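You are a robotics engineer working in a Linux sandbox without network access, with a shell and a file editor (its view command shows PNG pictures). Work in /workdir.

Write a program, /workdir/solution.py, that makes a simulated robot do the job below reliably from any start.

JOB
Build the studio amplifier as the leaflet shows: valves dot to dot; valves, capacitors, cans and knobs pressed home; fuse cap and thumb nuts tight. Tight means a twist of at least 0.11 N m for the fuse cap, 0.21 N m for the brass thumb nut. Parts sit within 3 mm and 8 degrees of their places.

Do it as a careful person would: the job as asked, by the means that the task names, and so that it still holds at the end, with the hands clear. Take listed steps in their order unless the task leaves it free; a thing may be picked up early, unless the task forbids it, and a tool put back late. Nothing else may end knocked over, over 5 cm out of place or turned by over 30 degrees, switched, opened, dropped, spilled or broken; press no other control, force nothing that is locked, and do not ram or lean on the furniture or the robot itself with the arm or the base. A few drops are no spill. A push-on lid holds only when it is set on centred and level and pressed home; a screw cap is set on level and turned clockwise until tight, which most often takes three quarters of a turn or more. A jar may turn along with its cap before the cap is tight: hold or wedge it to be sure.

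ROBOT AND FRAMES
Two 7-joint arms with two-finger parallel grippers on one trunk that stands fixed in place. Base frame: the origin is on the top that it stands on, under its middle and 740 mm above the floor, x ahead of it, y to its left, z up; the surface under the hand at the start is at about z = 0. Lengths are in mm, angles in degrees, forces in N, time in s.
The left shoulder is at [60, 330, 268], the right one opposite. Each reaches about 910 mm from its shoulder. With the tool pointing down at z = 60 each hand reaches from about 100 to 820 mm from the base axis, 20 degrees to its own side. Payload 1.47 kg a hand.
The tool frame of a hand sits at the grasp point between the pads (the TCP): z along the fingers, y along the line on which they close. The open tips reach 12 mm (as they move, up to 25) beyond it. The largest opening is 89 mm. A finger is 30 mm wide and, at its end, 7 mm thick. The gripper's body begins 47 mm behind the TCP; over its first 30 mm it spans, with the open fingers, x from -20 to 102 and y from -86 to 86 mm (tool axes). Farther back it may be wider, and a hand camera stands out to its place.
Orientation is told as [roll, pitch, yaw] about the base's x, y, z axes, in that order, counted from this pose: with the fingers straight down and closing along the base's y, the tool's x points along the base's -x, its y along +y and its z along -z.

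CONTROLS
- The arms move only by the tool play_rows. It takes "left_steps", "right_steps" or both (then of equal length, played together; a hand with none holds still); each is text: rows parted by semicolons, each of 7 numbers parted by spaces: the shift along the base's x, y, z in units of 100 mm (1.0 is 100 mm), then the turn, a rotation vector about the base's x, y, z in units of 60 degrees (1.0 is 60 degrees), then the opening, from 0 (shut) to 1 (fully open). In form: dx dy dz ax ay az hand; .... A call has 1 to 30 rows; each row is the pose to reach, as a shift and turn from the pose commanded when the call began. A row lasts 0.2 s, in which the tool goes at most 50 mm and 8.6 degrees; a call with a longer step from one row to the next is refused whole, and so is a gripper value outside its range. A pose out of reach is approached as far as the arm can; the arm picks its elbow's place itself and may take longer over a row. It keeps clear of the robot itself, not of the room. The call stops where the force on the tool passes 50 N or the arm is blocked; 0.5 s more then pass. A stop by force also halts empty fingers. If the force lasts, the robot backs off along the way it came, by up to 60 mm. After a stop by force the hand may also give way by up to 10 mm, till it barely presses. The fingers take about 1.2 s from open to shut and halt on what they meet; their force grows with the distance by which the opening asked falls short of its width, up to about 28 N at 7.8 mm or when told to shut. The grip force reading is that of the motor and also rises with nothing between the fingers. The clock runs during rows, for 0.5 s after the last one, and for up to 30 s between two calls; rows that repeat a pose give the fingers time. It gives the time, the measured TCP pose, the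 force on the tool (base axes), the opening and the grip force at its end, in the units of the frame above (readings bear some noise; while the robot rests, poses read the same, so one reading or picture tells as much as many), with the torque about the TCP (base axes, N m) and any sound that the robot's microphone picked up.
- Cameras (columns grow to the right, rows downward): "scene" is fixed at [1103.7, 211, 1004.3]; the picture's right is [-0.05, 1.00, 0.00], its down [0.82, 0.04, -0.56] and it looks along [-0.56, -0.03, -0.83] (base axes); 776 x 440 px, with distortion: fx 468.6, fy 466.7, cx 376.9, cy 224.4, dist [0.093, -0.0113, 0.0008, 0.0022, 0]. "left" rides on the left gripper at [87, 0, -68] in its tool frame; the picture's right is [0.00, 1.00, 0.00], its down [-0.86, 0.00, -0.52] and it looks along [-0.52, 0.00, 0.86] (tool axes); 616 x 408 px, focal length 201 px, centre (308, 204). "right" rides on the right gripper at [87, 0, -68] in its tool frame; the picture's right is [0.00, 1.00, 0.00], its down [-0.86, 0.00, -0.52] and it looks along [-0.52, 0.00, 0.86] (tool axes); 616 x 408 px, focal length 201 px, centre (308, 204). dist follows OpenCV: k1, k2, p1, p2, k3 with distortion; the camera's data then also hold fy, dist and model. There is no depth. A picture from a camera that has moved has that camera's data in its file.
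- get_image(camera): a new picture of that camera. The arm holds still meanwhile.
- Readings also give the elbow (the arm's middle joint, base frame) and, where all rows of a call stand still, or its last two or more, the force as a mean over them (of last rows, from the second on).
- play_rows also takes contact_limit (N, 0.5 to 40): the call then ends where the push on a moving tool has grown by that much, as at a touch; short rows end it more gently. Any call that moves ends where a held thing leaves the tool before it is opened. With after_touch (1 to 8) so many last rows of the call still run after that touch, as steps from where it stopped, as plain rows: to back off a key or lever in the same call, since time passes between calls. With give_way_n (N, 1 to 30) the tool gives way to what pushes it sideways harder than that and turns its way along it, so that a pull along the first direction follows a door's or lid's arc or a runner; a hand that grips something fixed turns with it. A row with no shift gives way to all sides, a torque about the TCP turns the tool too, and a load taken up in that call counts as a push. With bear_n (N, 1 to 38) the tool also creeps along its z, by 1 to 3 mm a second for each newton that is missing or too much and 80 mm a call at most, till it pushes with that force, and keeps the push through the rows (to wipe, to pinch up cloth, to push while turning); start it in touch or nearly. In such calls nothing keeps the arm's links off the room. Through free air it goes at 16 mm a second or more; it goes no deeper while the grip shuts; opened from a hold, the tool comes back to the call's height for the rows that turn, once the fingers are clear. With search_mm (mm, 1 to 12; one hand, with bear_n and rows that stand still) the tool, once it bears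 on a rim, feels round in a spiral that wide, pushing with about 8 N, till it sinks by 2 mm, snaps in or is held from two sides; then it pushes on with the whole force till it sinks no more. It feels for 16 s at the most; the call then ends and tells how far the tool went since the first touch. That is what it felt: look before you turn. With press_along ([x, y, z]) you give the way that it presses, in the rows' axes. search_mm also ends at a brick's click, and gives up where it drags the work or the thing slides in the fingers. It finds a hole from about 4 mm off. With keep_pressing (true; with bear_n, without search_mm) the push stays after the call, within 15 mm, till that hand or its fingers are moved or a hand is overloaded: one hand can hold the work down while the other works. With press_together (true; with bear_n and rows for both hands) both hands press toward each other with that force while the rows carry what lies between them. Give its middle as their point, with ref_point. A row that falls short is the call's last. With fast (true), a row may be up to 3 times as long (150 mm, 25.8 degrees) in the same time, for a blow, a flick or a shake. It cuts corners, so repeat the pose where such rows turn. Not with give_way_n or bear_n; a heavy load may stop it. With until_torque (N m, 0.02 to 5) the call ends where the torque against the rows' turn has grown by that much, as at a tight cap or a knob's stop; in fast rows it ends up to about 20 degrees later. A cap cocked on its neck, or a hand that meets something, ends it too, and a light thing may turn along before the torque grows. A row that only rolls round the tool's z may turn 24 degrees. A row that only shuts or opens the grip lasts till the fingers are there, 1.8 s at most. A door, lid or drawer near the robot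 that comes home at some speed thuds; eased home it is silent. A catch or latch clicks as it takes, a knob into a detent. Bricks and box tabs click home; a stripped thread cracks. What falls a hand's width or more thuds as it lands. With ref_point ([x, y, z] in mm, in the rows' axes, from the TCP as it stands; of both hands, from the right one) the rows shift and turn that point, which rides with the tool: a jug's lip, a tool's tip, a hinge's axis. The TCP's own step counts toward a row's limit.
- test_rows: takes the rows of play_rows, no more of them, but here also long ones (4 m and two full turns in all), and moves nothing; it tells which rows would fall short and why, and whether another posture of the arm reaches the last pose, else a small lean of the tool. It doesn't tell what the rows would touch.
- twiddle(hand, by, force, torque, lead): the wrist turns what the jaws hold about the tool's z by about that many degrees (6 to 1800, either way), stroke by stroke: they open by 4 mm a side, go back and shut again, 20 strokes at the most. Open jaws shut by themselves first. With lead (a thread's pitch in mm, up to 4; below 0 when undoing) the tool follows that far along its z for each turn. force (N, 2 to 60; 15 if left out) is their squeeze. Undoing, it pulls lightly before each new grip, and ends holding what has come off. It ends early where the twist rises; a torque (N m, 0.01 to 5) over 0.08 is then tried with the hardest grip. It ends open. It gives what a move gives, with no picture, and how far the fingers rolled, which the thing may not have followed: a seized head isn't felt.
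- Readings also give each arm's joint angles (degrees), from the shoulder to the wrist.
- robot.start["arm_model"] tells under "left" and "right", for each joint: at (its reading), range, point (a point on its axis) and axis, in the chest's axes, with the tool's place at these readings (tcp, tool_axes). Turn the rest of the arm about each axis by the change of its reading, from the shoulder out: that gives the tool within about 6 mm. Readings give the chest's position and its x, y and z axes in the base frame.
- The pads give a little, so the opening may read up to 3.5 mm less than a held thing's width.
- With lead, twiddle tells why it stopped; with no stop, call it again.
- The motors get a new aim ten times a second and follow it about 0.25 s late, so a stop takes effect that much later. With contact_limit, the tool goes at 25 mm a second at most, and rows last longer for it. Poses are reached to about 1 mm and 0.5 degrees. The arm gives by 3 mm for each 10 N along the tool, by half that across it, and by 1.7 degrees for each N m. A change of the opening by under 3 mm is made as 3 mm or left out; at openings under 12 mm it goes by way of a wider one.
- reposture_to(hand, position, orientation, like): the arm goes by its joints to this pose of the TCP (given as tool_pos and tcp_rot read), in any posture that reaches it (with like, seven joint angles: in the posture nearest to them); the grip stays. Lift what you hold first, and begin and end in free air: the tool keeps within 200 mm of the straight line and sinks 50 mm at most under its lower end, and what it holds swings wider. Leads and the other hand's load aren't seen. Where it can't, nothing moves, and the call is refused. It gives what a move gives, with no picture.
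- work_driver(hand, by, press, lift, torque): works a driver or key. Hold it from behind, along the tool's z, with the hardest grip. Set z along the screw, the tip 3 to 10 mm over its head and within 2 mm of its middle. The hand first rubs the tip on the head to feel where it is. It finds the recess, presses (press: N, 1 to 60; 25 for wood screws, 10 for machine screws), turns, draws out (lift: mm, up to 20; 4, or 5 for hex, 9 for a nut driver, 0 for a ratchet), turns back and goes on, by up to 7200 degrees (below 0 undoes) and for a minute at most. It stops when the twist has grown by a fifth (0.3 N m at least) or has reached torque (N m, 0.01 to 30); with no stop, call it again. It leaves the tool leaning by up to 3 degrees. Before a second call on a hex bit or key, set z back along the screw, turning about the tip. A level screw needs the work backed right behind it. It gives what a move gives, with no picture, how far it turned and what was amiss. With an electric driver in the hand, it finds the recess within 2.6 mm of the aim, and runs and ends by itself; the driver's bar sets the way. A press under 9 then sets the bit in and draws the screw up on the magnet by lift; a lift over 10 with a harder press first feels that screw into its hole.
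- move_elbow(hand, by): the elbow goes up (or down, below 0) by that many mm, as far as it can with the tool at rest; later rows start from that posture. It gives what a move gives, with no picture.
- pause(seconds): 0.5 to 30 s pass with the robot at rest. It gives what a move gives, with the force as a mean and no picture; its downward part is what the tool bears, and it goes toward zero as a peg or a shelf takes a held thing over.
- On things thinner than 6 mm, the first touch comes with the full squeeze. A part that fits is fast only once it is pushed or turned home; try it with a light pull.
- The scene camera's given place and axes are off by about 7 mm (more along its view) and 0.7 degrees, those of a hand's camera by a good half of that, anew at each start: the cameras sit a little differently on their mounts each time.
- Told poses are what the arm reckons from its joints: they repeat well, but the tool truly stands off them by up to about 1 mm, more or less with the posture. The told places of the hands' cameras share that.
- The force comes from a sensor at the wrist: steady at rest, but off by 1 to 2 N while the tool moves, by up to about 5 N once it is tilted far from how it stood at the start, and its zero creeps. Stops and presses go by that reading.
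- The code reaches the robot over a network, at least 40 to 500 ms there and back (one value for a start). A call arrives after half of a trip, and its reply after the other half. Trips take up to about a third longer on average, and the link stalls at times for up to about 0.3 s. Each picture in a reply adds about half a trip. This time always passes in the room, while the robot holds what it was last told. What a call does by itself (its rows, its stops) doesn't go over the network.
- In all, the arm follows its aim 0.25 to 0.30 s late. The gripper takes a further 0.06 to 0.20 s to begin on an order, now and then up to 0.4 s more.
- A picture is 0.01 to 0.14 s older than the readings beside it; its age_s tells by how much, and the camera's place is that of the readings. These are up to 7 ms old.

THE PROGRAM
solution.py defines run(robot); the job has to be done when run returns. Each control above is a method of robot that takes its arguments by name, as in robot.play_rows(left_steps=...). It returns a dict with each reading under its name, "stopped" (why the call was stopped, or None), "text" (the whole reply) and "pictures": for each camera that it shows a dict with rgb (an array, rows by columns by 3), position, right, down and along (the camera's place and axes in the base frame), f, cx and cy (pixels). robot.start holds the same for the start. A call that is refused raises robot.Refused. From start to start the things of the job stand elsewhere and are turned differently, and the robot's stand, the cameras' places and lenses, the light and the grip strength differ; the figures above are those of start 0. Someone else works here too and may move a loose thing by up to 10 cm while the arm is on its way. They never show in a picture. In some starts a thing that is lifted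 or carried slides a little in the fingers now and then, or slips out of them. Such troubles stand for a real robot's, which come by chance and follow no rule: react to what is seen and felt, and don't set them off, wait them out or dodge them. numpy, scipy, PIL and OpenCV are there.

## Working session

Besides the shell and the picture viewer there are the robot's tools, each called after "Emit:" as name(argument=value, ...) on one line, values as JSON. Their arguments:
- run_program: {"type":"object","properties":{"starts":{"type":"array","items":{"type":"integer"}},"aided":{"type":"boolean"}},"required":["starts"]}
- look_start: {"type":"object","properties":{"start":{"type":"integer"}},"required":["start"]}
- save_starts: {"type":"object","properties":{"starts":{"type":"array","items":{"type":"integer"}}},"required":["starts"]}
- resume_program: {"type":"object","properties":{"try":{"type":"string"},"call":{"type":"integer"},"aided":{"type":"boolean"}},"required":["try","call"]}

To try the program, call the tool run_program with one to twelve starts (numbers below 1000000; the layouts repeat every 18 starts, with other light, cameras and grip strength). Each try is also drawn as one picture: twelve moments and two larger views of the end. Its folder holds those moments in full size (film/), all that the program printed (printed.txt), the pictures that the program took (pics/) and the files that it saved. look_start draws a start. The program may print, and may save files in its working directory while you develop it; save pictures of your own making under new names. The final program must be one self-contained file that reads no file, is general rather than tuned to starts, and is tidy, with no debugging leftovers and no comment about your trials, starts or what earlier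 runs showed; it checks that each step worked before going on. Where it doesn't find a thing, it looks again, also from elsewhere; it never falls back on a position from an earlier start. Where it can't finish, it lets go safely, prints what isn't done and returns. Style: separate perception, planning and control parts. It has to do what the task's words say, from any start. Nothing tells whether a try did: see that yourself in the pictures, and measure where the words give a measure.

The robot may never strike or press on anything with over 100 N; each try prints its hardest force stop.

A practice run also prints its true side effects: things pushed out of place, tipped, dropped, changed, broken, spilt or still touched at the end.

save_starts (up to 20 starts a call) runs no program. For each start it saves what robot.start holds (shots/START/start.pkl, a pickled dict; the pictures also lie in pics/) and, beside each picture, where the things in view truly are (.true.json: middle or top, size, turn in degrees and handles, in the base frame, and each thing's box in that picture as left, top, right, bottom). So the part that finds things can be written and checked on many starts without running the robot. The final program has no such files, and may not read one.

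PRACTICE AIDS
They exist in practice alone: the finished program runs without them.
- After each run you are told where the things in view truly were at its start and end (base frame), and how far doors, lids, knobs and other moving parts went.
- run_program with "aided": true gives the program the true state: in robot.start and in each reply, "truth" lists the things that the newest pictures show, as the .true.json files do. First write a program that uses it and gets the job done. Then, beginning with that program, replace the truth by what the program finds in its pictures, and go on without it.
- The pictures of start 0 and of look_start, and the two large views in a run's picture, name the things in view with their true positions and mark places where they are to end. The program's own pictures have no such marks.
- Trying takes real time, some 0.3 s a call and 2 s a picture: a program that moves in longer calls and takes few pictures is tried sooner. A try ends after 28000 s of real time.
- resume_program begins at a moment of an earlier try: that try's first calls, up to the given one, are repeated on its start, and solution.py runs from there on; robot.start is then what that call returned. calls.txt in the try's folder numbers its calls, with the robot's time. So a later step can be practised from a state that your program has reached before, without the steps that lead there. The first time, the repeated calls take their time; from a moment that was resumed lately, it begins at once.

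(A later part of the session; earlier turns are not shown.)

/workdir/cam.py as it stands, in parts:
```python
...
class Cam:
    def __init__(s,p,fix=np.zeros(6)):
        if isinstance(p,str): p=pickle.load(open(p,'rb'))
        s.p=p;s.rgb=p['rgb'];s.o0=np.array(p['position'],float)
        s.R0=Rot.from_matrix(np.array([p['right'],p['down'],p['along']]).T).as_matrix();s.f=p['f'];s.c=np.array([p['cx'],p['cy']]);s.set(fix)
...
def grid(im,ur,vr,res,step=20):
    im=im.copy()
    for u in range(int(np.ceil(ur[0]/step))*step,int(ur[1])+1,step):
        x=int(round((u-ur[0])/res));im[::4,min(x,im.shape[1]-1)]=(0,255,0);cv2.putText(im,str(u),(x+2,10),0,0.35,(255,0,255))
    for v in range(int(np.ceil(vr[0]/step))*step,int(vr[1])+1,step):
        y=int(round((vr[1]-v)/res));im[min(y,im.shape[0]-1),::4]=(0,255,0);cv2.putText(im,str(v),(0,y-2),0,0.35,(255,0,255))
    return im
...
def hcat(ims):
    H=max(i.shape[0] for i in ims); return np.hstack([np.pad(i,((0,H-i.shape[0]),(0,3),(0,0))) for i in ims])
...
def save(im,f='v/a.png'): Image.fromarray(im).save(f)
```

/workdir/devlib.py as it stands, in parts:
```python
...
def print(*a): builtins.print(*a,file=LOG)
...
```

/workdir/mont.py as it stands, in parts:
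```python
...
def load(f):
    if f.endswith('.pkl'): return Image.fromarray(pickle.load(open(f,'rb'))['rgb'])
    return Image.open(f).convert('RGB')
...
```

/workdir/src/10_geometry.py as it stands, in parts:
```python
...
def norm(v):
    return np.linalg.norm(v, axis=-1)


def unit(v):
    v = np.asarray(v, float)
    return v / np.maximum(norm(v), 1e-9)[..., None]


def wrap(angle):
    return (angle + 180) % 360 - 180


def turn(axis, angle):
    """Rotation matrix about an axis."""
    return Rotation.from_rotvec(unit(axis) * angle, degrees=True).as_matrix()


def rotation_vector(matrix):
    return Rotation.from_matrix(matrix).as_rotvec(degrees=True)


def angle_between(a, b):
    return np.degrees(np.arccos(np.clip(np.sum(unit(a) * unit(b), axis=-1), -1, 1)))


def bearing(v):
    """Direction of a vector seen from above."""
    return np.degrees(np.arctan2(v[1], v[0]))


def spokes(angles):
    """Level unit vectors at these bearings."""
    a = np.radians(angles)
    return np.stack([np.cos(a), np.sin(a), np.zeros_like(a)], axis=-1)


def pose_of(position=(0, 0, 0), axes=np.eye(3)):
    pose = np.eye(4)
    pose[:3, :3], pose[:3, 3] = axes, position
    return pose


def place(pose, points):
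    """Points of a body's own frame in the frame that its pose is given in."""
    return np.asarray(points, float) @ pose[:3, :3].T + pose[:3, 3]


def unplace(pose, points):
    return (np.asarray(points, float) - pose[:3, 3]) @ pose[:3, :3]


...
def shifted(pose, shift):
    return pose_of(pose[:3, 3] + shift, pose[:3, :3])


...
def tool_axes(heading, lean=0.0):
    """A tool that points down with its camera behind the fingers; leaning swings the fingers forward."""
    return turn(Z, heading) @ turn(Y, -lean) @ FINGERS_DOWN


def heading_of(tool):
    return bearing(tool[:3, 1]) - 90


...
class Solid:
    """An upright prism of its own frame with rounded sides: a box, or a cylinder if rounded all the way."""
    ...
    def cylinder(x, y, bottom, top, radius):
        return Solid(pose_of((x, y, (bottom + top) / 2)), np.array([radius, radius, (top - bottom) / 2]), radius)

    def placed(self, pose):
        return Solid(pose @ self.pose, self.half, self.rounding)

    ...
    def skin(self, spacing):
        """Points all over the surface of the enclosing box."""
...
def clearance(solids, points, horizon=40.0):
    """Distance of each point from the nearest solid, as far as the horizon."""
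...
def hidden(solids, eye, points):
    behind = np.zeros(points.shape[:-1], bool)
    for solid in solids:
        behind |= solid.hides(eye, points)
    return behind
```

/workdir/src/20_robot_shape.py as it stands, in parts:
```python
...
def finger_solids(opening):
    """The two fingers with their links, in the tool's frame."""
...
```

View /workdir/v/a.png

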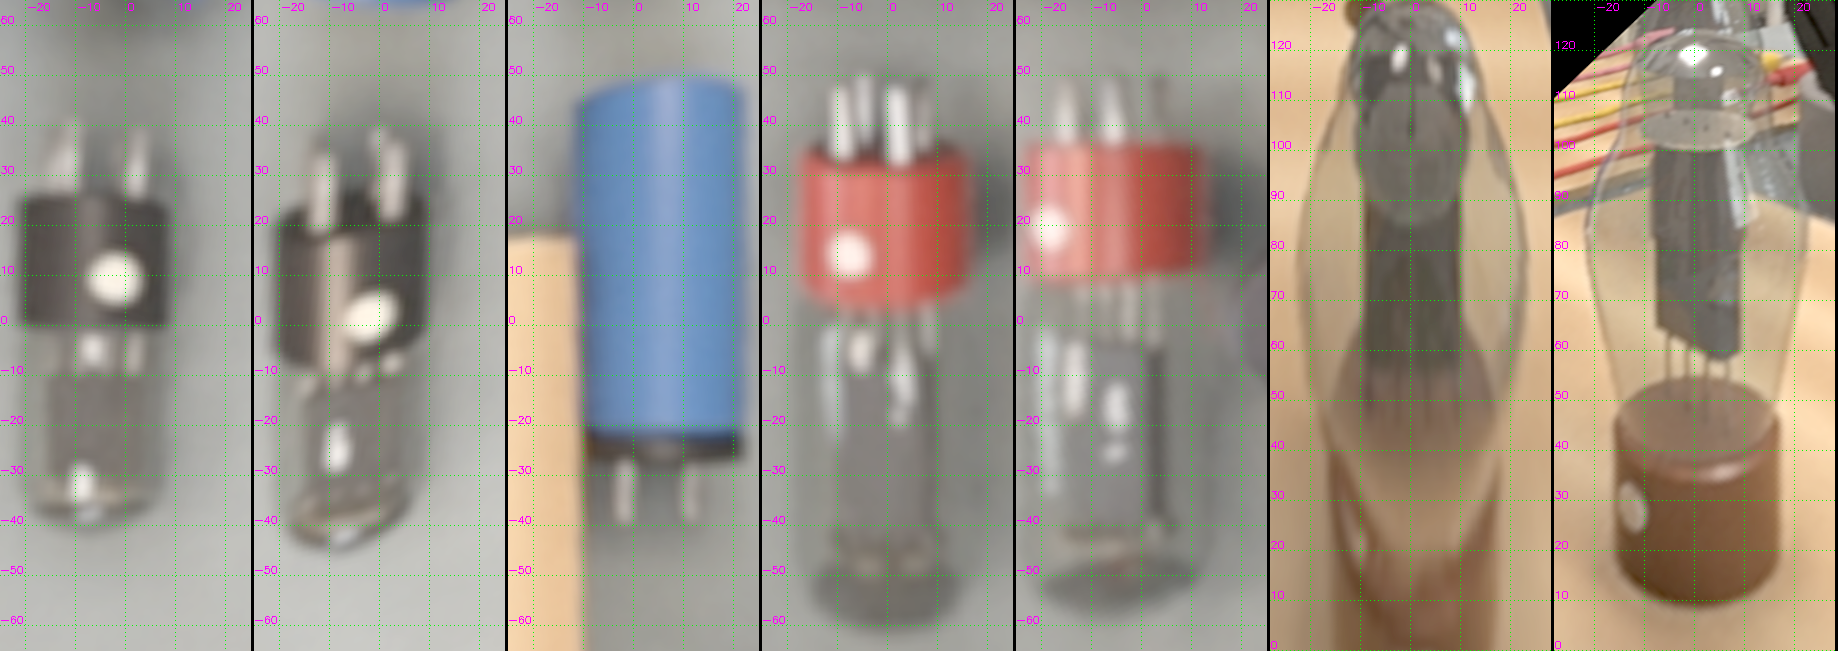

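```bash
cd /workdir/src && cat > 30_kit.py <<'E'
# ======================================================================================================================
# Dimensions: the kit
# ======================================================================================================================

@dataclass
class Edges:
    """Points on a body's edges, each with the edge's direction, the normals of the two faces that meet there, and
    the side on which the picture is brighter (zero where that is not known)."""
    points: np.ndarray
    tangents: np.ndarray
    faces: np.ndarray
    brighter: np.ndarray

    @staticmethod
    def join(pieces):
        return Edges(*(np.concatenate([getattr(piece, name) for piece in pieces]) for name in Edges.__annotations__))

    @staticmethod
    def circle(centre, radius, brighter=0, faces=((0, 1), (0, 1)), spacing=3.0):
        """A level circle; brighter is +1 for outside, and each face is given as its (outward, upward) normal."""
        count = max(8, int(2 * np.pi * radius / spacing))
        out = spokes(np.arange(count) * 360 / count)
        normals = np.stack([a * out + b * Z for a, b in faces], axis=1)
        return Edges(np.array(centre) + radius * out, np.cross(Z, out), normals, brighter * out)

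    @staticmethod
    def rectangle(half_length, half_width, height, brighter=0, faces=((0, 1), (0, 1)), spacing=6.0):
        pieces = []
        for out, distance, half in zip(spokes([0, 90, 180, 270]), [half_length, half_width] * 2,
                                       [half_width, half_length] * 2):
            along = np.cross(Z, out)
            points = distance * out + height * Z + np.arange(spacing / 2 - half, half, spacing)[:, None] * along
            each = np.ones((len(points), 1))
            normals = np.stack([each * (a * out + b * Z) for a, b in faces], axis=1)
            pieces.append(Edges(points, each * along, normals, each * brighter * out))
        return Edges.join(pieces)

    def facing(self, eye):
        """The edges that a convex body shows to an eye given in its own frame."""
        shown = np.einsum("nfk,nk->nf", self.faces, unit(eye - self.points)).max(axis=1) > 0.12
        return Edges(self.points[shown], self.tangents[shown], self.faces[shown], self.brighter[shown])


# The chassis' frame stands on the bench under its middle, with x toward the fuse holder and y toward the back.
PLATE = 50.0
CAPACITOR_SOCKETS = [(-22, 68), (34, 68)]
DRIVER_SOCKETS = [(-135, -68), (-70, -68)]
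OUTPUT_SOCKETS = [(0, 0), (62, 0)]
RECTIFIER_SOCKET = (-62, 0)
SHAFTS = [(-8, -68), (40, -68), (88, -68)]
FUSE_HOLDER = (140, -68)
POSTS = [(100, 0), (-100, 0)]
OPEN_RINGS = [*CAPACITOR_SOCKETS, *OUTPUT_SOCKETS, RECTIFIER_SOCKET]
RING_RADII = (16.3, 22.0)

CHASSIS_SOLIDS = [Solid.box((-170, -105, 0), (170, 105, PLATE)),
                  Solid.box((-156, 40, PLATE), (-75, 100, 122)), Solid.box((84, 41, PLATE), (156, 99, 116)),
                  Solid.cylinder(*FUSE_HOLDER, PLATE, 77, 8.5),
                  *(Solid.cylinder(*at, PLATE, 59, 18.5) for at in DRIVER_SOCKETS),
                  *(Solid.cylinder(*at, PLATE, 66, 3) for at in SHAFTS),
                  *(Solid.cylinder(*at, PLATE, 166, 6) for at in POSTS),
                  *(Solid.cylinder(*at, 166, 183, 3) for at in POSTS)]


def printed_edges():
    """What is printed on the chassis' plate: its border, the rings round the sockets and the dots before them."""
    pieces = [Edges.rectangle(168.0, 103.0, PLATE, -1)]
    pieces += [Edges.circle((*at, PLATE), RING_RADII[0], -1) for at in OPEN_RINGS]
    pieces += [Edges.circle((*at, PLATE), RING_RADII[1], +1) for at in OPEN_RINGS + DRIVER_SOCKETS]
    for x, y in [*OUTPUT_SOCKETS, RECTIFIER_SOCKET, *DRIVER_SOCKETS]:
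        pieces.append(Edges.circle((x, y - 25.3, PLATE), 3.8, -1))
    return Edges.join(pieces)


CHASSIS_EDGES = printed_edges()


E
cat > 40_views.py <<'E'
# ======================================================================================================================
# Perception: pictures and outlines
# ======================================================================================================================

@dataclass
class Mount:
    """What has been learned about a camera: how it sits off its told place, and how it shows the white plate."""
    error: np.ndarray = field(default_factory=pose_of)
    white: np.ndarray = field(default_factory=lambda: np.ones(3))


class View:
    """A picture with the camera that took it and whatever of the hand stands in its way."""

    def __init__(self, picture, mount, blind=()):
        self.rgb, self.focal = picture["rgb"], picture["f"]
        self.centre = np.array([picture["cx"], picture["cy"]]) - 0.5
        if "dist" in picture:
            given = np.array([[self.focal, 0, self.centre[0]], [0, picture["fy"], self.centre[1]], [0, 0, 1]])
            wanted = np.array([[self.focal, 0, self.centre[0]], [0, self.focal, self.centre[1]], [0, 0, 1]])
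            self.rgb = cv2.undistort(self.rgb, given, np.array(picture["dist"], float), None, wanted)
        axes = Rotation.from_matrix(np.array([picture["right"], picture["down"], picture["along"]]).T).as_matrix()
        self.told, self.mount, self.blind = pose_of(picture["position"], axes), mount, list(blind)

    @property
    def pose(self):
        return self.told @ self.mount.error

    @property
    def eye(self):
        return self.pose[:3, 3]

    def project(self, points):
        """Pixels of the points; those behind the camera land outside the picture."""
        local = unplace(self.pose, points)
        return np.where(local[..., 2:] > 10, local[..., :2] / np.maximum(local[..., 2:], 10) * self.focal + self.centre, -99)

    def contains(self, pixels, border=2):
        height, width = self.rgb.shape[:2]
        return ((pixels >= border) & (pixels < np.array([width, height]) - 1 - border)).all(axis=-1)

    def sees(self, points, solids=()):
        return self.contains(self.project(points)) & ~hidden([*self.blind, *solids], self.eye, points)

    def read(self, image, pixels):
        """An image of the picture's size, read between its pixels."""
        flat = np.asarray(pixels, np.float32).reshape(-1, 2)
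        rows = np.resize(flat, (len(flat) // 1024 + 1, 1024, 2))
        values = cv2.remap(image, rows, None, cv2.INTER_LINEAR, borderMode=cv2.BORDER_REPLICATE)
        return values.reshape(-1, *image.shape[2:])[:len(flat)].reshape(pixels.shape[:-1] + image.shape[2:])

    def at(self, image, points):
        return self.read(image, self.project(points))

    @cached_property
    def tones(self):
        """Brightness and two colour differences, scaled so that a step looks alike in light and in shade."""
        r, g, b = np.moveaxis(np.log(cv2.GaussianBlur(self.rgb.astype(np.float32), (0, 0), 0.6) + 40), -1, 0)
        return np.dstack([(r + g + b) / 3, 0.7 * (r - g), 0.45 * (r + g - 2 * b)])


class EdgeProbe:
    """Short scans across a body's expected edges in several views, and how they move when the body or camera does."""
    STEP = 0.5

    def __init__(self, edges_for, pose, views, solids, reach):
        self.offsets = np.arange(-reach, reach + 0.01, self.STEP)
        scans = [self.scan(edges_for(unplace(pose, view.eye)), pose, view, solids) for view in views]
        self.strength, self.body, self.camera = (np.concatenate(column) for column in zip(*scans))
        self.view_index = np.concatenate([np.full(len(scan[0]), i) for i, scan in enumerate(scans)])

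    def scan(self, edges, pose, view, solids):
        points = place(pose, edges.points)
        seen = view.sees(points, solids)
        points, camera = points[seen], view.pose
        across = unit(np.cross(edges.tangents[seen] @ pose[:3, :3].T, points - view.eye))
        polarity = np.sign(np.sum(across * (edges.brighter[seen] @ pose[:3, :3].T), axis=1))
        local, local_across = unplace(camera, points), across @ camera[:3, :3]
        gain = (view.focal / local[:, 2] / norm(local_across[:, :2]))[:, None]
        steps = np.r_[self.offsets[:3] - 3 * self.STEP, self.offsets, self.offsets[-3:] + 3 * self.STEP]
        pixels = view.project(points)[:, None] + steps[:, None] * unit(local_across[:, :2])[:, None]
        tones = view.read(view.tones, pixels)
        rise = tones[:, 5:-1] - tones[:, 1:-5]
        strength = np.where(polarity[:, None] == 0, norm(rise), np.maximum(rise[..., 0] * polarity[:, None], 0))
        return (strength, gain * np.hstack([across, np.cross(points - pose[:3, 3], across)]),
                -gain * np.hstack([local_across, np.cross(local, local_across)]))

    @cached_property
    def peaks(self):
        """Offsets and weights (0 to 1) of the edges that each scan crosses."""
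        before, here, after = self.strength[:, :-2], self.strength[:, 1:-1], self.strength[:, 2:]
        is_peak = (here > before) & (here >= after)
        shift = 0.5 * (before - after) / np.minimum(before - 2 * here + after, -1e-6)
        weight = is_peak * here ** 2 / (here ** 2 + 0.09 ** 2)
        order = np.argsort(-weight, axis=1)[:, :5]
        offsets = self.offsets[1:-1] + self.STEP * np.clip(shift, -1, 1)
        return np.take_along_axis(offsets, order, 1), np.take_along_axis(weight, order, 1)

    def match(self, moved, width):
        """Where each scan finds its edge near the expected offset, and how well (0 to 1)."""
        offsets, weight = self.peaks
        weight = weight * np.exp(-0.5 * ((offsets - moved[:, None]) / width) ** 2)
        return np.sum(weight * offsets, axis=1) / (weight.sum(axis=1) + 1e-9), weight.max(axis=1)

    def best_of(self, motion, trials, width):
        """The trial whose motion brings most scans onto an edge."""
        offsets, weight = self.peaks
        table = (weight[:, None] * np.exp(-0.5 * ((offsets[:, None] - self.offsets[:, None]) / width) ** 2)).max(axis=2)
        column = np.rint((trials @ motion.T - self.offsets[0]) / self.STEP).astype(int)
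        hits = table[np.arange(len(table)), np.clip(column, 0, table.shape[1] - 1)]
        return trials[np.argmax(hits.mean(axis=1) - 0.004 * np.sum(trials ** 2, axis=1))]


def freedom(shifts=(), turns=()):
    """The ways in which a fit may move a body, each as large as the doubt about it: shifts (mm) and turns (degrees)."""
    return np.array([np.r_[v, 0, 0, 0] for v in shifts] + [np.r_[0, 0, 0, np.radians(v)] for v in turns]).reshape(-1, 6).T


def nudged(pose, twist):
    return pose_of(pose[:3, 3] + twist[:3], Rotation.from_rotvec(twist[3:]).as_matrix() @ pose[:3, :3])


@dataclass
class Fit:
    pose: np.ndarray
    support: float           # the share of the expected edges that the pictures show
    count: int               # how many points on them could be seen


def fit_outline(edges_for, pose, views, solids, body_freedom, reaches=(8, 4, 3), mount_freedom=freedom()):
    """Moves a body (and, if allowed, the mount of the views' camera) until its edges lie on those of the pictures."""
    split = body_freedom.shape[1]
    total = np.zeros(split + mount_freedom.shape[1])
    quality = np.zeros(0)
    for reach in reaches:
        probe = EdgeProbe(edges_for, pose, views, solids, reach)
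        motion = np.hstack([probe.body @ body_freedom, probe.camera @ mount_freedom])
        if len(motion) < 8:
            return Fit(pose, 0.0, len(motion))
        step = np.zeros_like(total)
        if reach > 4:
            trials = np.random.default_rng(0).normal(size=(min(60 * len(total) ** 2, 1200), len(total)))
            step = probe.best_of(motion, np.vstack([step, trials]), 1.3)
        for width in np.geomspace(min(reach / 3, 1.6), 0.7, 8):
            found, quality = probe.match(motion @ step, width)
            weighted = motion.T * quality / (2 * width ** 2)
            step = np.linalg.solve(weighted @ motion + np.eye(len(step)), weighted @ found - total)
        total += step
        pose = nudged(pose, body_freedom @ step[:split])
        if len(step) > split:
            views[0].mount.error = views[0].mount.error @ nudged(pose_of(), mount_freedom @ step[split:])
    return Fit(pose, float(quality.mean()), len(quality))


# ======================================================================================================================
# Perception: the chassis
# ======================================================================================================================

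def spot_chassis(views):
    """A rough pose of the chassis from the pattern of its rings, or None."""
    cell, (x0, x1, y0, y1) = 2.5, (-100, 1000, -650, 750)
    plane = np.stack(np.meshgrid(np.arange(x0, x1, cell), np.arange(y0, y1, cell), [PLATE], indexing="ij"), -1)[:, :, 0]
    radius = np.hypot(*np.mgrid[-11:12, -11:12]) * cell
    ring = cv2.GaussianBlur(1 - ((radius > RING_RADII[0]) & (radius < RING_RADII[1])).astype(np.float32), (0, 0), 0.8)
    best_score, best_pose = 0.33, None
    for view in views:
        pixels = view.project(plane)
        flat = view.read(view.rgb.min(axis=2).astype(np.float32), pixels)
        flat[:, ::2] += 4                               # keeps blank regions from matching anything
        likeness = np.pad(cv2.matchTemplate(flat, ring, cv2.TM_CCOEFF_NORMED), 11) * view.contains(pixels)
        likeness = ndimage.maximum_filter(np.maximum(likeness, 0), 3)
        peaks = np.argwhere((likeness > 0.3) & (likeness == ndimage.maximum_filter(likeness, 9)))
        peaks = peaks[np.argsort(-likeness[tuple(peaks.T)])[:400]]
        rings = np.array([(x, y, 0) for x, y in OPEN_RINGS + DRIVER_SOCKETS], float)
        for yaw, anchor in product(range(0, 360, 2), rings[2:5]):
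            cells = peaks[:, None] + np.rint(((rings - anchor) @ turn(Z, yaw).T)[:, :2] / cell).astype(int)
            scores = likeness[tuple(np.moveaxis(np.clip(cells, 0, np.array(likeness.shape) - 1), -1, 0))].mean(axis=1)
            if len(scores) and scores.max() > best_score:
                middle = plane[tuple(peaks[scores.argmax()])] * (1, 1, 0) - turn(Z, yaw) @ anchor
                best_score, best_pose = scores.max(), pose_of(middle, turn(Z, yaw))
    return best_pose


def fit_chassis(pose, views, solids, doubt, calibrate=False):
    """The chassis' pose from the print on its plate; with views from all round, also the camera's mount."""
    solids = [*solids, *(solid.placed(pose) for solid in CHASSIS_SOLIDS[1:])]
    body = freedom([doubt * X, doubt * Y], [doubt / 3 * Z])
    mount = freedom(3 * np.eye(3), 0.5 * np.eye(3)) if calibrate else freedom()
    reaches = (14, 8, 4, 3) if doubt > 5 else (6, 3)
    return fit_outline(CHASSIS_EDGES.facing, pose, views, solids, body, reaches, mount)


E
cd /workdir && cat > mk.sh <<'E'
#!/bin/bash
cat /workdir/src/[0-9]*.py > /workdir/amp.py
E
chmod +x mk.sh && ./mk.sh && cat > dv.py <<'E'
from amp import *
import pickle,glob,time,json,sys
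from cam import hcat,vcat,save,grid
np.set_printoptions(precision=2,suppress=True,linewidth=170)
def oldview(f,mount):
    p=pickle.load(open(f,'rb'));T=pose_of(*p['tool'])
    v=View(p,mount,[s.placed(T) for s in finger_solids(p['width'])+HAND_SOLIDS[:2]]);v.p=p;return v
def desc(T): return np.r_[T[:3,3],bearing(T[:3,0]),angle_between(T[:3,2],Z)]
E
python - <<'E'
from dv import *
for s in range(18):
    st=pickle.load(open(f'shots/{s}/start.pkl','rb'))
    t=time.time()
    out=[]
    for k in ('scene','left','right'):
        T=spot_chassis([View(st['pictures'][k],Mount())]); out.append(None if T is None else desc(T)[[0,1,3]])
    print(s,out,round(time.time()-t,1))
fx=pickle.load(open('fix004.pkl','rb'))
for s in (0,2,11):
  for h in 'rl':
    m=Mount();V=[oldview(f,m) for f in sorted(glob.glob(f'runs/004_start{s}/p_{h}c*.pkl'))][:5]
    t=time.time();F=fit_chassis(pose_of((408,130,0),turn(Z,47)),V,[],8,True)
    print(s,h,desc(F.pose),round(F.support,2),F.count,np.r_[m.error[:3,3],rotation_vector(m.error[:3,:3])],round(time.time()-t,1));print('    ',fx[s,h])
E
```

```text
0 [array([395., 150.,  44.]), array([397.5, 137.5,  44. ]), array([400. , 142.5,  44. ])] 0.3
1 [array([422.5, 127.5,  50. ]), array([412.5, 120. ,  50. ]), array([412.5, 120. ,  50. ])] 0.2
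2 [array([390., 135.,  44.]), array([397.5, 140. ,  46. ]), array([402.5, 137.5,  44. ])] 0.2
3 [array([415. , 142.5,  44. ]), array([405. , 137.5,  44. ]), array([402.5, 142.5,  44. ])] 0.3
4 [array([410., 145.,  44.]), array([395. , 137.5,  44. ]), array([402.5, 142.5,  44. ])] 0.2
5 [array([392.5, 135. ,  44. ]), array([397.5, 127.5,  46. ]), array([395., 140.,  44.])] 0.2
6 [array([407.5, 120. ,  44. ]), array([397.5, 130. ,  44. ]), array([400. , 137.5,  44. ])] 0.2
7 [array([417.5, 130. ,  44. ]), array([ 335.,  165., -138.]), array([400. , 137.5,  46. ])] 0.2
8 [array([410., 130.,  44.]), array([395. , 137.5,  44. ]), array([402.5, 132.5,  44. ])] 0.2
9 [array([410., 145.,  44.]), array([402.5, 132.5,  44. ]), array([402.5, 135. ,  44. ])] 0.2
10 [array([396.43, 148.51,  42.  ]), array([395. , 132.5,  46. ]), array([400. , 127.5,  44. ])] 0.3
11 [array([405., 150.,  44.]), array([400., 135.,  46.]), array([448.07, 182.1 ,  46.  ])] 0.2
12 [array([425., 160.,  44.]), array([402.5, 135. ,  44. ]), array([397.5, 140. ,  46. ])] 0.3
13 [array([402.5, 142.5,  44. ]), array([402.5, 135. ,  44. ]), array([397.5, 135. ,  46. ])] 0.2
14 [array([387.5, 135. ,  44. ]), array([402.5, 142.5,  44. ]), array([402.5, 132.5,  44. ])] 0.2
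15 [array([400., 145.,  44.]), array([397.5, 137.5,  44. ]), array([395., 135.,  44.])] 0.2
16 [array([461.4 , 145.33, -34.  ]), array([437.5, 145. , -34. ]), array([432.5, 137.5, -36. ])] 0.2
17 [array([402.5, 147.5,  44. ]), array([402.5, 145. ,  44. ]), array([387.5, 137.5,  44. ])] 0.2
0 r [398.29 138.29   0.    44.88   0.  ] 0.8 3022 [-1.35 -0.42  2.11 -0.15 -0.03 -0.15] 0.3
     (array([-1.2 ,  0.29,  2.8 , -0.01, -0.02, -0.3 ]), array([-1.59,  0.35,  0.03]))
0 l [398.4  138.42   0.    44.96   0.  ] 0.8 3005 [-0.77 -1.85  0.68 -0.25 -0.13 -0.  ] 0.2
     (array([-0.22, -1.34,  0.98, -0.17, -0.23, -0.05]), array([-1.51,  0.47,  0.  ]))
2 r [399.87 138.75   0.    45.35   0.  ] 0.81 3044 [ 1.05 -1.2  -3.92 -0.11  0.07 -0.1 ] 0.2
     (array([ 1.41, -0.74, -4.01, -0.09, -0.05,  0.16]), array([0.02, 0.74, 0.05]))
2 l [400.42 137.29   0.    44.85   0.  ] 0.74 3004 [ 1.6   1.3   3.08 -0.01 -0.34 -0.18] 0.2
     (array([ 0.09,  2.1 ,  3.58,  0.13, -0.05, -0.18]), array([ 0.5 , -0.59, -0.04]))
11 r [399.43 136.85   0.    44.81   0.  ] 0.77 3026 [-2.37 -1.86 -6.41  0.21 -0.26 -0.07] 0.2
     (array([-2.94, -1.55, -6.74,  0.21, -0.12, -0.22]), array([-0.53, -1.11, -0.  ]))
11 l [398.95 136.64   0.    45.31   0.  ] 0.79 2998 [-3.68 -1.48  5.1  -0.2   0.28  0.04] 0.2
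     (array([-3.09, -1.19,  5.26, -0.17,  0.11,  0.29]), array([-0.99, -1.32,  0.04]))
```

```bash
cd /workdir && python - <<'E'
from dv import *
import amp
res={}
for s in (0,2,11):
  for h in 'r':
    m=Mount();V=[oldview(f,m) for f in sorted(glob.glob(f'runs/004_start{s}/p_{h}[cf]*.pkl'))]
    F=fit_chassis(pose_of((408,130,0),turn(Z,47)),V,[],8,True)
    print(s,h,desc(F.pose),round(F.support,2),F.count,np.r_[m.error[:3,3],rotation_vector(m.error[:3,:3])])
    sol=[q.placed(F.pose) for q in CHASSIS_SOLIDS[1:]]
    R=Edges.rectangle(168,103,50,-1)
    def sub(E,k): return Edges(E.points[k],E.tangents[k],E.faces[k],E.brighter[k])
    G={'u+':sub(R,R.points[:,0]>167.9),'u-':sub(R,R.points[:,0]<-167.9),'v+':sub(R,R.points[:,1]>102.9),'v-':sub(R,R.points[:,1]<-102.9)}
    for a in OPEN_RINGS+DRIVER_SOCKETS:
        G[f'o{a}']=Edges.circle((*a,50),22,1)
        if a in OPEN_RINGS:G[f'i{a}']=Edges.circle((*a,50),16.3,-1)
        if a not in CAPACITOR_SOCKETS: G[f'd{a}']=Edges.circle((a[0],a[1]-25.3,50),3.8,-1)
    for k,E in G.items():
        pr=EdgeProbe(E.facing,F.pose,V,sol,3);f,q=pr.match(np.zeros(len(pr.body)),1.2)
        g=pr.body[:,:3]@F.pose[:3,:3]
        # outward sign
        sg=np.ones(len(g))
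        if k[0] in 'uv':
            i='uv'.index(k[0]);A=g[:,i:i+1]
        else:
            A=np.c_[g[:,:2],norm(g[:,:2])]
        x=np.linalg.lstsq(A*q[:,None],f*q,rcond=None)[0]
        res.setdefault(k,[]).append(np.r_[x,q.mean()])
for k,v in res.items(): print(k,*v)
E
```

```text
0 r [398.33 138.28   0.    45.02   0.  ] 0.76 6936 [-1.2  -1.01  3.52 -0.15 -0.01 -0.3 ]
2 r [399.99 138.65   0.    45.06   0.  ] 0.76 6963 [ 1.2  -1.9  -3.07 -0.2  -0.01  0.16]
11 r [399.51 136.84   0.    44.97   0.  ] 0.75 6943 [-2.95 -2.35 -5.74  0.16 -0.12 -0.2 ]
u+ [-0.43  0.88] [-0.16  0.86] [0.11 0.81]
u- [0.68 0.83] [0.3  0.83] [0.12 0.83]
v+ [-0.7   0.82] [-0.46  0.84] [-0.41  0.83]
v- [0.2  0.91] [0.11 0.9 ] [0.05 0.92]
o(-22, 68) [0.01 0.11 0.27 0.91] [0.08 0.17 0.53 0.86] [-0.    0.13  0.63  0.83]
i(-22, 68) [0.16 0.13 0.78 0.84] [0.2  0.12 0.48 0.89] [0.1  0.06 0.53 0.88]
o(34, 68) [0.08 0.12 0.24 0.92] [0.18 0.22 0.5  0.86] [0.02 0.12 0.6  0.84]
i(34, 68) [0.13 0.14 0.8  0.84] [0.18 0.19 0.53 0.87] [0.12 0.08 0.53 0.87]
o(0, 0) [ 0.02 -0.2   0.19  0.92] [ 0.02 -0.18  0.46  0.88] [-0.01 -0.14  0.61  0.86]
i(0, 0) [ 0.01 -0.08  0.8   0.84] [ 0.   -0.04  0.45  0.91] [-0.01 -0.02  0.45  0.91]
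d(0, 0) [-0.01  0.18  0.14  0.95] [-0.02  0.42  0.11  0.9 ] [-0.02  0.64  0.22  0.87]
o(62, 0) [ 0.16 -0.14  0.21  0.9 ] [ 0.16 -0.14  0.44  0.86] [ 0.09 -0.11  0.6   0.86]
i(62, 0) [0.19 0.02 0.81 0.83] [ 0.13 -0.    0.51  0.88] [0.13 0.05 0.44 0.91]
d(62, 0) [0.19 0.26 0.16 0.93] [0.14 0.44 0.14 0.88] [0.14 0.65 0.22 0.86]
o(-62, 0) [-0.06 -0.19  0.22  0.9 ] [-0.06 -0.2   0.53  0.86] [-0.05 -0.12  0.63  0.84]
i(-62, 0) [ 0.06 -0.08  0.76  0.84] [ 0.06 -0.08  0.44  0.9 ] [ 0.07 -0.02  0.41  0.91]
d(-62, 0) [-0.04  0.19  0.15  0.94] [-0.07  0.39  0.11  0.9 ] [-0.    0.61  0.19  0.86]
o(-135, -68) [-0.3  -0.24  0.02  0.91] [-0.26 -0.18  0.21  0.89] [-0.37 -0.06  0.27  0.86]
d(-135, -68) [-0.1  -0.07  0.07  0.95] [0.02 0.12 0.   0.93] [-0.09  0.29  0.03  0.91]
o(-70, -68) [-0.15 -0.29  0.02  0.9 ] [-0.19 -0.19  0.15  0.89] [-0.2  -0.05  0.21  0.87]
d(-70, -68) [-0.04 -0.13  0.1   0.94] [-0.02  0.04  0.02  0.94] [-0.02  0.31  0.03  0.91]
```

```bash
cd /workdir && sed -i 's/RING_RADII = (16.3, 22.0)/RING_RADII = (16.8, 22.3)/; s/rectangle(168.0, 103.0/rectangle(167.7, 102.6/; s/y - 25.3, PLATE), 3.8/y - 25, PLATE), 3.9/' src/30_kit.py && ./mk.sh && python - <<'E'
from dv import *
m=Mount();V=[oldview(f,m) for f in sorted(glob.glob(f'runs/004_start2/p_r[cf]*.pkl'))]
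F=fit_chassis(pose_of((400,138,0),turn(Z,45)),V,[],8,True)
def plan(v,o,yaw,z,ur,vr,res):
    u,w=np.meshgrid(np.arange(ur[0],ur[1]+1e-6,res),np.arange(vr[1],vr[0]-1e-6,-res))
    P=np.stack([u,w,0*u],-1)@turn(Z,yaw).T+np.array([*o,z]); return grid(v.at(v.rgb,P),ur,vr,res)
a=plan(oldview('runs/006_start2/p_out0pre.pkl',m),(180,-145),45,20,(-80,160),(-140,190),0.5)
b=plan(oldview('runs/006_start2/p_rec2held.pkl',m),(180,-145),45,20,(-80,160),(-140,190),0.5)
m2=Mount();V=[oldview(f,m2) for f in sorted(glob.glob(f'runs/004_start0/p_lc*.pkl'))]
F=fit_chassis(pose_of((400,138,0),turn(Z,45)),V,[],8,True)
c=plan(oldview('runs/006_start0/p_nuts.pkl',m2),(677,189),37,20,(-70,250),(-60,290),0.5)
save(hcat([a,b,c]))
E
```

```text
(no output)
```

View /workdir/v/a.png

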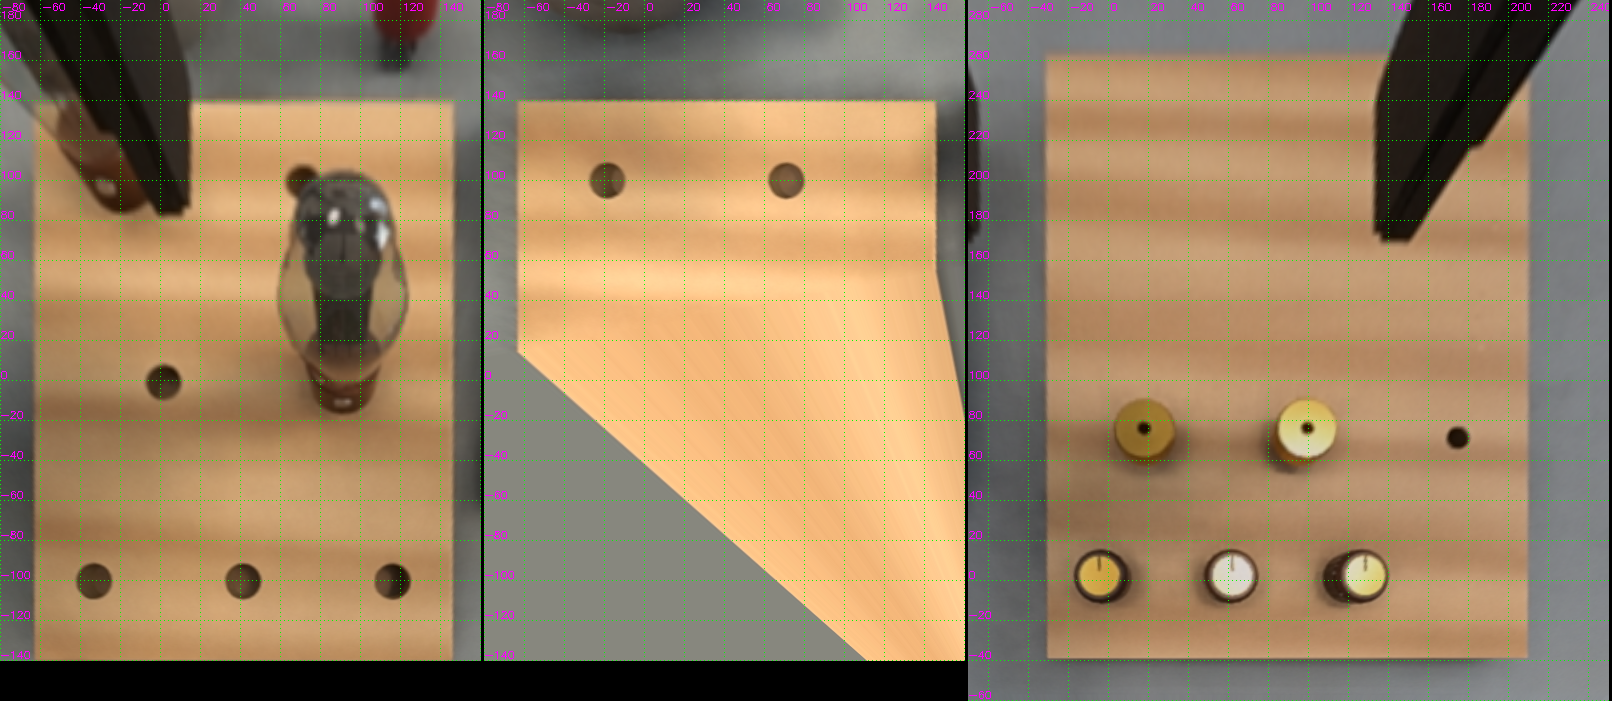

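```bash
cd /workdir/src && cat >> 30_kit.py <<'E'
TRAY_TOP = 20.0
VALVE_TRAY, SMALL_TRAY = (105.0, 140.0), (120.0, 150.0)          # half their lengths and widths
TRAY_HOLES = [(-75, -100), (0, -100), (75, -100), (-40, 0), (50, 0), (-60, 100), (30, 100)]
TRAY_HOLE_RADIUS = 9.0


E
cat >> 40_views.py <<'E'
def white_of(chassis, views):
    """The colour that a camera gives to the bare plate."""
    spots = place(chassis, [(x, y, PLATE) for x in range(-40, 130, 10) for y in (-38, 34)])
    solids = [solid.placed(chassis) for solid in CHASSIS_SOLIDS[1:]]
    colours = np.concatenate([view.at(view.rgb, spots[view.sees(spots, solids)]) for view in views])
    return np.median(colours, axis=0)


# ======================================================================================================================
# Perception: the trays
# ======================================================================================================================

def spot_trays(views, solids):
    """Poses of the two wooden trays, by their half sizes; a tray that does not show is left out."""
    cell = 5.0
    plane = np.stack(np.meshgrid(np.arange(-100, 1100, cell), np.arange(-650, 800, cell), [TRAY_TOP], indexing="ij"), -1)[:, :, 0]
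    votes, seen = np.zeros(plane.shape[:2]), np.zeros(plane.shape[:2])
    for view in views:
        weight = view.sees(plane, solids) / norm(plane - view.eye) ** 2
        votes, seen = votes + weight * view.at(view.material("wood"), plane), seen + weight
    wood = np.where(seen > 0, np.clip(votes / (seen + 1e-12) * 3 - 1, -1, 1), 0).astype(np.float32)
    around = np.stack([*np.mgrid[-45:46, -45:46] * cell, np.zeros((91, 91))], axis=-1)
    found = []
    for half in (VALVE_TRAY, SMALL_TRAY):
        for yaw in range(0, 180, 3):
            beyond = (np.abs(around @ turn(Z, yaw))[..., :2] - half).max(axis=-1)
            inner, outer = (beyond < 0) & (beyond > -20), (beyond > 0) & (beyond < 20)
            pattern = inner / inner.sum() + (beyond < 0) / (beyond < 0).sum() - outer / outer.sum()
            scores = cv2.filter2D(wood, -1, pattern.astype(np.float32), borderType=cv2.BORDER_CONSTANT) / 3
            best = np.unravel_index(scores.argmax(), scores.shape)
            found.append((scores[best], half, pose_of(plane[best] * (1, 1, 0), turn(Z, yaw))))
    trays = {}
    for score, half, pose in sorted(found, key=lambda entry: -entry[0]):
        if score > 0.6 and half not in trays and all(norm(pose[:3, 3] - other[:3, 3]) > 180 for other in trays.values()):
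            trays[half] = fit_tray(half, pose, views, solids, 5).pose
    return trays


def fit_tray(half, pose, views, solids, doubt):
    rim = Edges.rectangle(*half, TRAY_TOP, faces=((0, 1), (1, 0)))
    return fit_outline(rim.facing, pose, views, solids, freedom([doubt * X, doubt * Y], [doubt / 3 * Z]))


E
python - <<'E'
s=open('/workdir/src/40_views.py').read()
s=s.replace('''

class EdgeProbe:''','''
    def material(self, name):
        r, g, b = np.moveaxis(self.rgb / self.mount.white, -1, 0)
        return ((r > 1.08 * g) & (r < 1.6 * g) & (b < 0.88 * g) & (g > 0.35)).astype(np.float32)


class EdgeProbe:''')
open('/workdir/src/40_views.py','w').write(s)
E
cat > 60_planning.py <<'E'
# ======================================================================================================================
# Planning: reach and paths
# ======================================================================================================================

class Linkage:
    """An arm's joints, worked out for many postures at once."""

    def __init__(self, model, chest):
        self.zero, self.range = np.array(model["at"]), np.array(model["range"])
        self.points, self.axes = np.array(model["point"]) + chest, unit(model["axis"])
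        self.tool = pose_of(np.array(model["tcp"]) + chest, Rotation.from_matrix(np.array(model["tool_axes"]).T).as_matrix())

    def forward(self, joints):
        """Tool poses, and a point on each joint's axis with its direction."""
        chain, points, axes = np.tile(np.eye(4), (len(joints), 1, 1)), [], []
        for point, axis, angles in zip(self.points, self.axes, (joints - self.zero).T):
            points.append(chain[:, :3, :3] @ point + chain[:, :3, 3])
            axes.append(chain[:, :3, :3] @ axis)
            link = np.tile(np.eye(4), (len(joints), 1, 1))
            link[:, :3, :3] = Rotation.from_rotvec(np.radians(angles)[:, None] * axis).as_matrix()
            link[:, :3, 3] = point - link[:, :3, :3] @ point
            chain = chain @ link
        return chain @ self.tool, np.stack(points, axis=1), np.stack(axes, axis=1)

    def solve(self, joints, goals, rounds, elbow_up=False):
        """Postures near the given ones that reach the goals, and by how much (mm) they miss."""
        limits = self.range + (4, -4)
        limits[3] = (8, 148)                            # keeps the elbow from folding or stretching all the way
        for done in range(rounds + 1):
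            tools, points, axes = self.forward(joints)
            twist = Rotation.from_matrix(goals[:, :3, :3] @ tools[:, :3, :3].transpose(0, 2, 1)).as_rotvec()
            error = np.hstack([(goals[:, :3, 3] - tools[:, :3, 3]) / 300, twist])
            if done == rounds or (not elbow_up and np.abs(error).max() < 1e-3):
                break
            slope = np.concatenate([np.cross(axes, tools[:, None, :3, 3] - points) / 300, axes], axis=2)
            if elbow_up:
                slope[:, 2] = 0
            gram = slope.transpose(0, 2, 1) @ slope + 2e-3 * np.eye(6)
            step = (slope @ np.linalg.solve(gram, error[..., None]))[..., 0]
            joints = joints + np.degrees(step) / np.maximum(1, np.abs(step).max(axis=1) / 0.5)[:, None]
            if elbow_up:
                joints[:, 6] = wrap(joints[:, 6])
                limits[6] = (-180, 180)
            joints = np.clip(joints, *limits.T)
        return joints, 300 * norm(error)

    def posture_for(self, goals):
        """The posture with the elbow up for each goal, and whether it reaches the goal with room to spare."""
        goals = np.asarray(goals)
        wrist = goals[:, :3, 3] - 200 * goals[:, :3, 2] - self.points[0]
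        joints = np.tile([0.0, -10, 0, 80, 0, 80, 0], (len(goals), 1))
        joints[:, 0] = bearing(wrist.T)
        local = self.forward(joints)[0][:, :3, :3].transpose(0, 2, 1) @ goals[:, :3, :3]
        joints[:, 6] = np.degrees(np.arctan2(local[:, 1, 0] - local[:, 0, 1], local[:, 0, 0] + local[:, 1, 1]))
        joints, miss = self.solve(joints, goals, 14, elbow_up=True)
        return joints, (miss < 1) & (np.abs(joints[:, 6]) < 165) & (np.abs(joints[:, 4]) < 150) & (joints[:, 5] > 15)

    def forearm_clearance(self, joints, solids):
        points = self.forward(joints)[1]
        along = np.linspace(0, 1, 7)[:, None]
        return clearance(solids, points[:, None, 3] * (1 - along) + points[:, None, 5] * along, 100).min(axis=1) - 55


@lru_cache(maxsize=None)
def hand_skin(opening):
    """Points on the fingers and on the rest of the hand, in the tool's frame."""
    fingers = finger_solids(opening)
    return (np.concatenate([solid.skin(7) for solid in fingers[:6]]),
            np.concatenate([solid.skin(11 if solid.half[2] < 30 else 18) for solid in fingers[6:] + HAND_SOLIDS]))


def hand_clearance(tools, opening, solids, load=()):
    """For each tool pose, the room round the hand and round what it holds (solids in the tool's frame)."""
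    tools = np.asarray(tools)
    fingers, body = hand_skin(round(opening))
    points = np.concatenate([body, fingers, *(solid.skin(9) for solid in load)])
    room = clearance(solids, points @ tools[:, :3, :3].transpose(0, 2, 1) + tools[:, None, :3, 3], 30)
    room[:, :len(body)] -= 3
    return room.min(axis=1)


def glide(start, goal, stride, swing, long_way=False):
    """Evenly spaced poses from after the start to the goal, turning about the vertical by the short or long way."""
    yaw = wrap(heading_of(goal) - heading_of(start))
    if long_way:
        yaw -= np.copysign(360, yaw)
    rest = rotation_vector(start[:3, :3].T @ turn(Z, -yaw) @ goal[:3, :3])
    shift = goal[:3, 3] - start[:3, 3]
    count = max(1, int(np.ceil(max(norm(shift) / stride, np.hypot(yaw, norm(rest)) / swing))))
    return [pose_of(start[:3, 3] + share * shift,
                    turn(Z, share * yaw) @ start[:3, :3] @ Rotation.from_rotvec(share * rest, degrees=True).as_matrix())
            for share in np.arange(1, count + 1) / count]


def lifted(linkage, tool, height):
    """The pose raised to a height, and drawn toward the shoulder if it is out of reach there."""
    top = shifted(tool, max(0, height - tool[2, 3]) * Z)
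    inward = unit((linkage.points[0] - top[:3, 3]) * (1, 1, 0))
    options = [shifted(top, distance * inward) for distance in (0, 20, 45, 80, 120)]
    return options[int(np.argmax(linkage.posture_for(options)[1]))]


def plan_path(linkage, joints, start, goal, opening, solids, load, lowest=0.0):
    """Legs of poses from start to goal that keep clear of the solids and that the arm can follow, or None."""
    needed = min(14, hand_clearance([start, goal], opening, solids, load).min() - 1.5)
    higher = max(start[2, 3], goal[2, 3], lowest)
    routes = [[goal]] if lowest <= min(start[2, 3], goal[2, 3]) else []
    routes += [[lifted(linkage, start, height), lifted(linkage, goal, height), goal]
               for height in (higher, higher + 50, higher + 110, higher + 190)]
    for corners, long_way in product(routes, (False, True)):
        legs, here = [], start
        for corner in corners:
            if not np.allclose(corner, here):
                turning = abs(wrap(heading_of(corner) - heading_of(here))) > 1
                legs.append(glide(here, corner, 22, 9, long_way and turning))
            here = corner
        poses = [pose for leg in legs for pose in leg]
        if not poses:
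            return []
        postures = follow(linkage, joints, poses)
        if (postures is not None and linkage.forearm_clearance(postures, STAND[:3]).min() > 5
                and hand_clearance(poses, opening, solids, load).min() >= needed):
            return legs
    return None


def follow(linkage, joints, poses):
    """The postures that the arm takes along these poses, or None if it falls short."""
    postures = [np.array([joints], float)]
    for pose in poses:
        posture, miss = linkage.solve(postures[-1], pose[None], 4)
        if miss[0] > 8:
            return None
        postures.append(posture)
    return np.concatenate(postures[1:])


def camera_on(target, distance, heading, elevation, lean=None):
    """The tool pose whose camera looks at the target along this heading, down by this elevation."""
    sight = turn(Z, heading) @ turn(Y, elevation) @ X
    axes = tool_axes(heading, 90 - elevation - CAMERA_TILT if lean is None else lean)
    return pose_of(target - distance * sight - axes @ CAMERA_IN_TOOL, axes)


def first_free(linkage, tools, opening, solids, room=15):
    """The first of these tool poses that the arm can take with this much room, or None."""
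    tools = np.asarray(tools)
    joints, reachable = linkage.posture_for(tools)
    reachable &= linkage.forearm_clearance(joints, STAND[:3]) > 15
    for tool in tools[reachable]:
        if hand_clearance([tool], opening, solids)[0] >= room:
            return tool
    return None


E
cat > 70_control.py <<'E'
# ======================================================================================================================
# Control
# ======================================================================================================================

class Setback(Exception):
    """A step did not go as planned; looking again and retrying may mend it."""


class Hand:
    """One arm with its gripper and camera. Rows are reckoned from the pose that was last measured."""

    def __init__(self, robot, side):
        self.robot, self.side = robot, side
        self.linkage = Linkage(robot.start["arm_model"][side], np.array(robot.start["chest position"]))
        self.mount = Mount()
        self.reading = robot.start
        self.order = min(1.0, self.opening / FULL_OPENING)

    def value(self, name):
        return np.array(self.reading[f"{self.side}_{name}"], float)

    @property
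    def pose(self):
        axes = Rotation.from_euler("xyz", self.value("tcp_rot"), degrees=True).as_matrix() @ FINGERS_DOWN
        return pose_of(self.value("tool_pos"), axes)

    @property
    def opening(self):
        return float(self.value("width"))

    def call(self, control, **arguments):
        reply = getattr(self.robot, control)(**arguments)
        self.reading = {**self.reading, **reply}
        return reply

    def play(self, poses, opening=None, **options):
        """Plays the poses as rows, in as many calls as it takes; returns the last reply."""
        if opening is not None:
            self.order = float(np.clip(opening / FULL_OPENING, 0, 1))
        origin, poses = self.pose, list(poses)
        while True:
            rows = []
            for pose in poses[:30]:
                twist = rotation_vector(pose[:3, :3] @ origin[:3, :3].T)
                if norm(twist) > 152:
                    break
                rows.append([*(pose[:3, 3] - origin[:3, 3]) / 100, *twist / 60, self.order])
            text = ";".join(" ".join(f"{number:.5f}" for number in row) for row in rows)
            reply = self.call("play_rows", **{f"{self.side}_steps": text}, **options)
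            origin, poses = poses[len(rows) - 1], poses[len(rows):]
            if reply["stopped"] or not poses:
                return reply

    def line(self, goal, stride=40, **options):
        return self.play(glide(self.pose, goal, stride, 8), **options)

    def off(self, goal):
        """How far the tool is from a pose, counting a degree as a mm."""
        return max(norm(goal[:3, 3] - self.pose[:3, 3]), norm(rotation_vector(goal[:3, :3] @ self.pose[:3, :3].T)))

    def settle(self, goal, within=0.35):
        for _ in range(2):
            if self.off(goal) > within:
                self.line(goal)

    def grip(self, opening):
        return self.play([self.pose], opening)

    def sweep(self, legs, opening=None):
        """Runs quickly through the legs of a planned path, resting at its corners."""
        rows = [pose for leg in legs for pose in [*leg[1:-1:2], leg[-1], leg[-1]]]
        return self.play(rows, opening, fast=True) if rows else None

    def reposture(self, goal, joints):
        orientation = Rotation.from_matrix(goal[:3, :3] @ FINGERS_DOWN).as_euler("xyz", degrees=True)
        try:
            return self.call("reposture_to", hand=self.side, position=goal[:3, 3].tolist(),
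                             orientation=orientation.tolist(), like=joints.tolist())
        except self.robot.Refused:
            raise Setback("the arm finds no way to change its posture") from None

    def travel(self, goal, solids, load=(), opening=None, lowest=0.0):
        """Goes round or over the solids to a pose in free air."""
        width = max(self.opening, opening or 0)

        def path_to(pose):
            return plan_path(self.linkage, self.value("joint angles"), self.pose, pose, width, solids, load, lowest)

        legs = path_to(goal)
        if legs is None or abs(self.value("joint angles")[2]) > 35:
            lift = path_to(lifted(self.linkage, self.pose, 370))
            if lift is not None:
                self.sweep(lift, opening)
                above = lifted(self.linkage, goal, 370)
                self.reposture(above, self.linkage.posture_for([above])[0][0])
                legs = path_to(goal)
        if legs is None:
            raise Setback("there is no clear way for the hand")
        reply = self.sweep(legs, opening)
        if reply and reply["stopped"] or self.off(goal) > 12:
            raise Setback("the hand did not get through")

    def view(self, picture=None):
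        picture = picture or self.call("get_image", camera=self.side)["pictures"][self.side]
        blind = [solid.placed(self.pose) for solid in finger_solids(self.opening) + HAND_SOLIDS[:2]]
        return View(picture, self.mount, blind)


E
cd /workdir && ./mk.sh && python - <<'E'
from dv import *
st=pickle.load(open('shots/0/start.pkl','rb'))
L=Linkage(st['arm_model']['right'],np.array(st['chest position']))
q=np.tile([0.,0,0,0,0,80,0],(19,1));q[:,3]=np.arange(19)*10
print(np.c_[q[:,3],norm(L.forward(q)[1][:,5]-L.points[0])].T)
t=time.time()
for z in (45,110,250,370):
  for lean,hd in((0,90),(20,0),(-15,180)):
    G=[pose_of((60+r,-330,z),tool_axes(hd+(30 if lean else 0),lean)) for r in range(100,900,5)]
    j,ok=L.posture_for(G);r=np.arange(100,900,5)[ok];print(z,lean,r.min(),r.max(),len(r)*5)
print(time.time()-t)
print([len(x) for x in hand_skin(40)])
for s in (0,2,11):
    m=Mount();V=[oldview(f,m) for f in sorted(glob.glob(f'runs/004_start{s}/p_rc*.pkl'))][:7]
    F=fit_chassis(pose_of((400,138,0),turn(Z,45)),V,[],8,True); m.white=white_of(F.pose,V);t=time.time()
    T=spot_trays(V,[q.placed(F.pose) for q in CHASSIS_SOLIDS]+STAND);print(m.white,{k:desc(v) for k,v in T.items()},time.time()-t)
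t=time.time();p=plan_path(L,st['right_joint angles'],pose_of(st['right_tool_pos'],tool_axes(0)),pose_of((400,138,240),tool_axes(150)),88,[q.placed(F.pose) for q in CHASSIS_SOLIDS]+STAND+[BENCH],());print([len(l) for l in p],time.time()-t)
E
```

```text
[[  0.    10.    20.    30.    40.    50.    60.    70.    80.    90.   100.   110.   120.   130.   140.   150.   160.   170.   180.  ]
 [635.99 644.74 648.61 647.58 641.66 630.89 615.36 595.18 570.51 541.55 508.53 471.7  431.38 387.89 341.6  292.95 242.44 190.75 139.04]]
45 0 380 725 350
45 20 515 790 280
45 -15 455 775 325
110 0 365 715 355
110 20 435 790 360
110 -15 425 775 355
250 0 275 680 410
250 20 375 765 395
250 -15 350 745 400
370 0 100 620 525
370 20 100 710 615
370 -15 100 690 595
0.20201754570007324
[356, 1110]
[234.  223.  203.5] {(105.0, 140.0): array([ 183.61, -118.9 ,    0.  ,   42.1 ,    0.  ])} 2.26985764503479
[247.  221.5 188. ] {(105.0, 140.0): array([ 210.29, -116.33,    0.  ,   45.18,    0.  ])} 2.4731101989746094
[236.5 213.  193. ] {(105.0, 140.0): array([ 209.56, -117.72,    0.  ,   45.09,    0.  ])} 2.4973690509796143
[24] 0.05893540382385254
```

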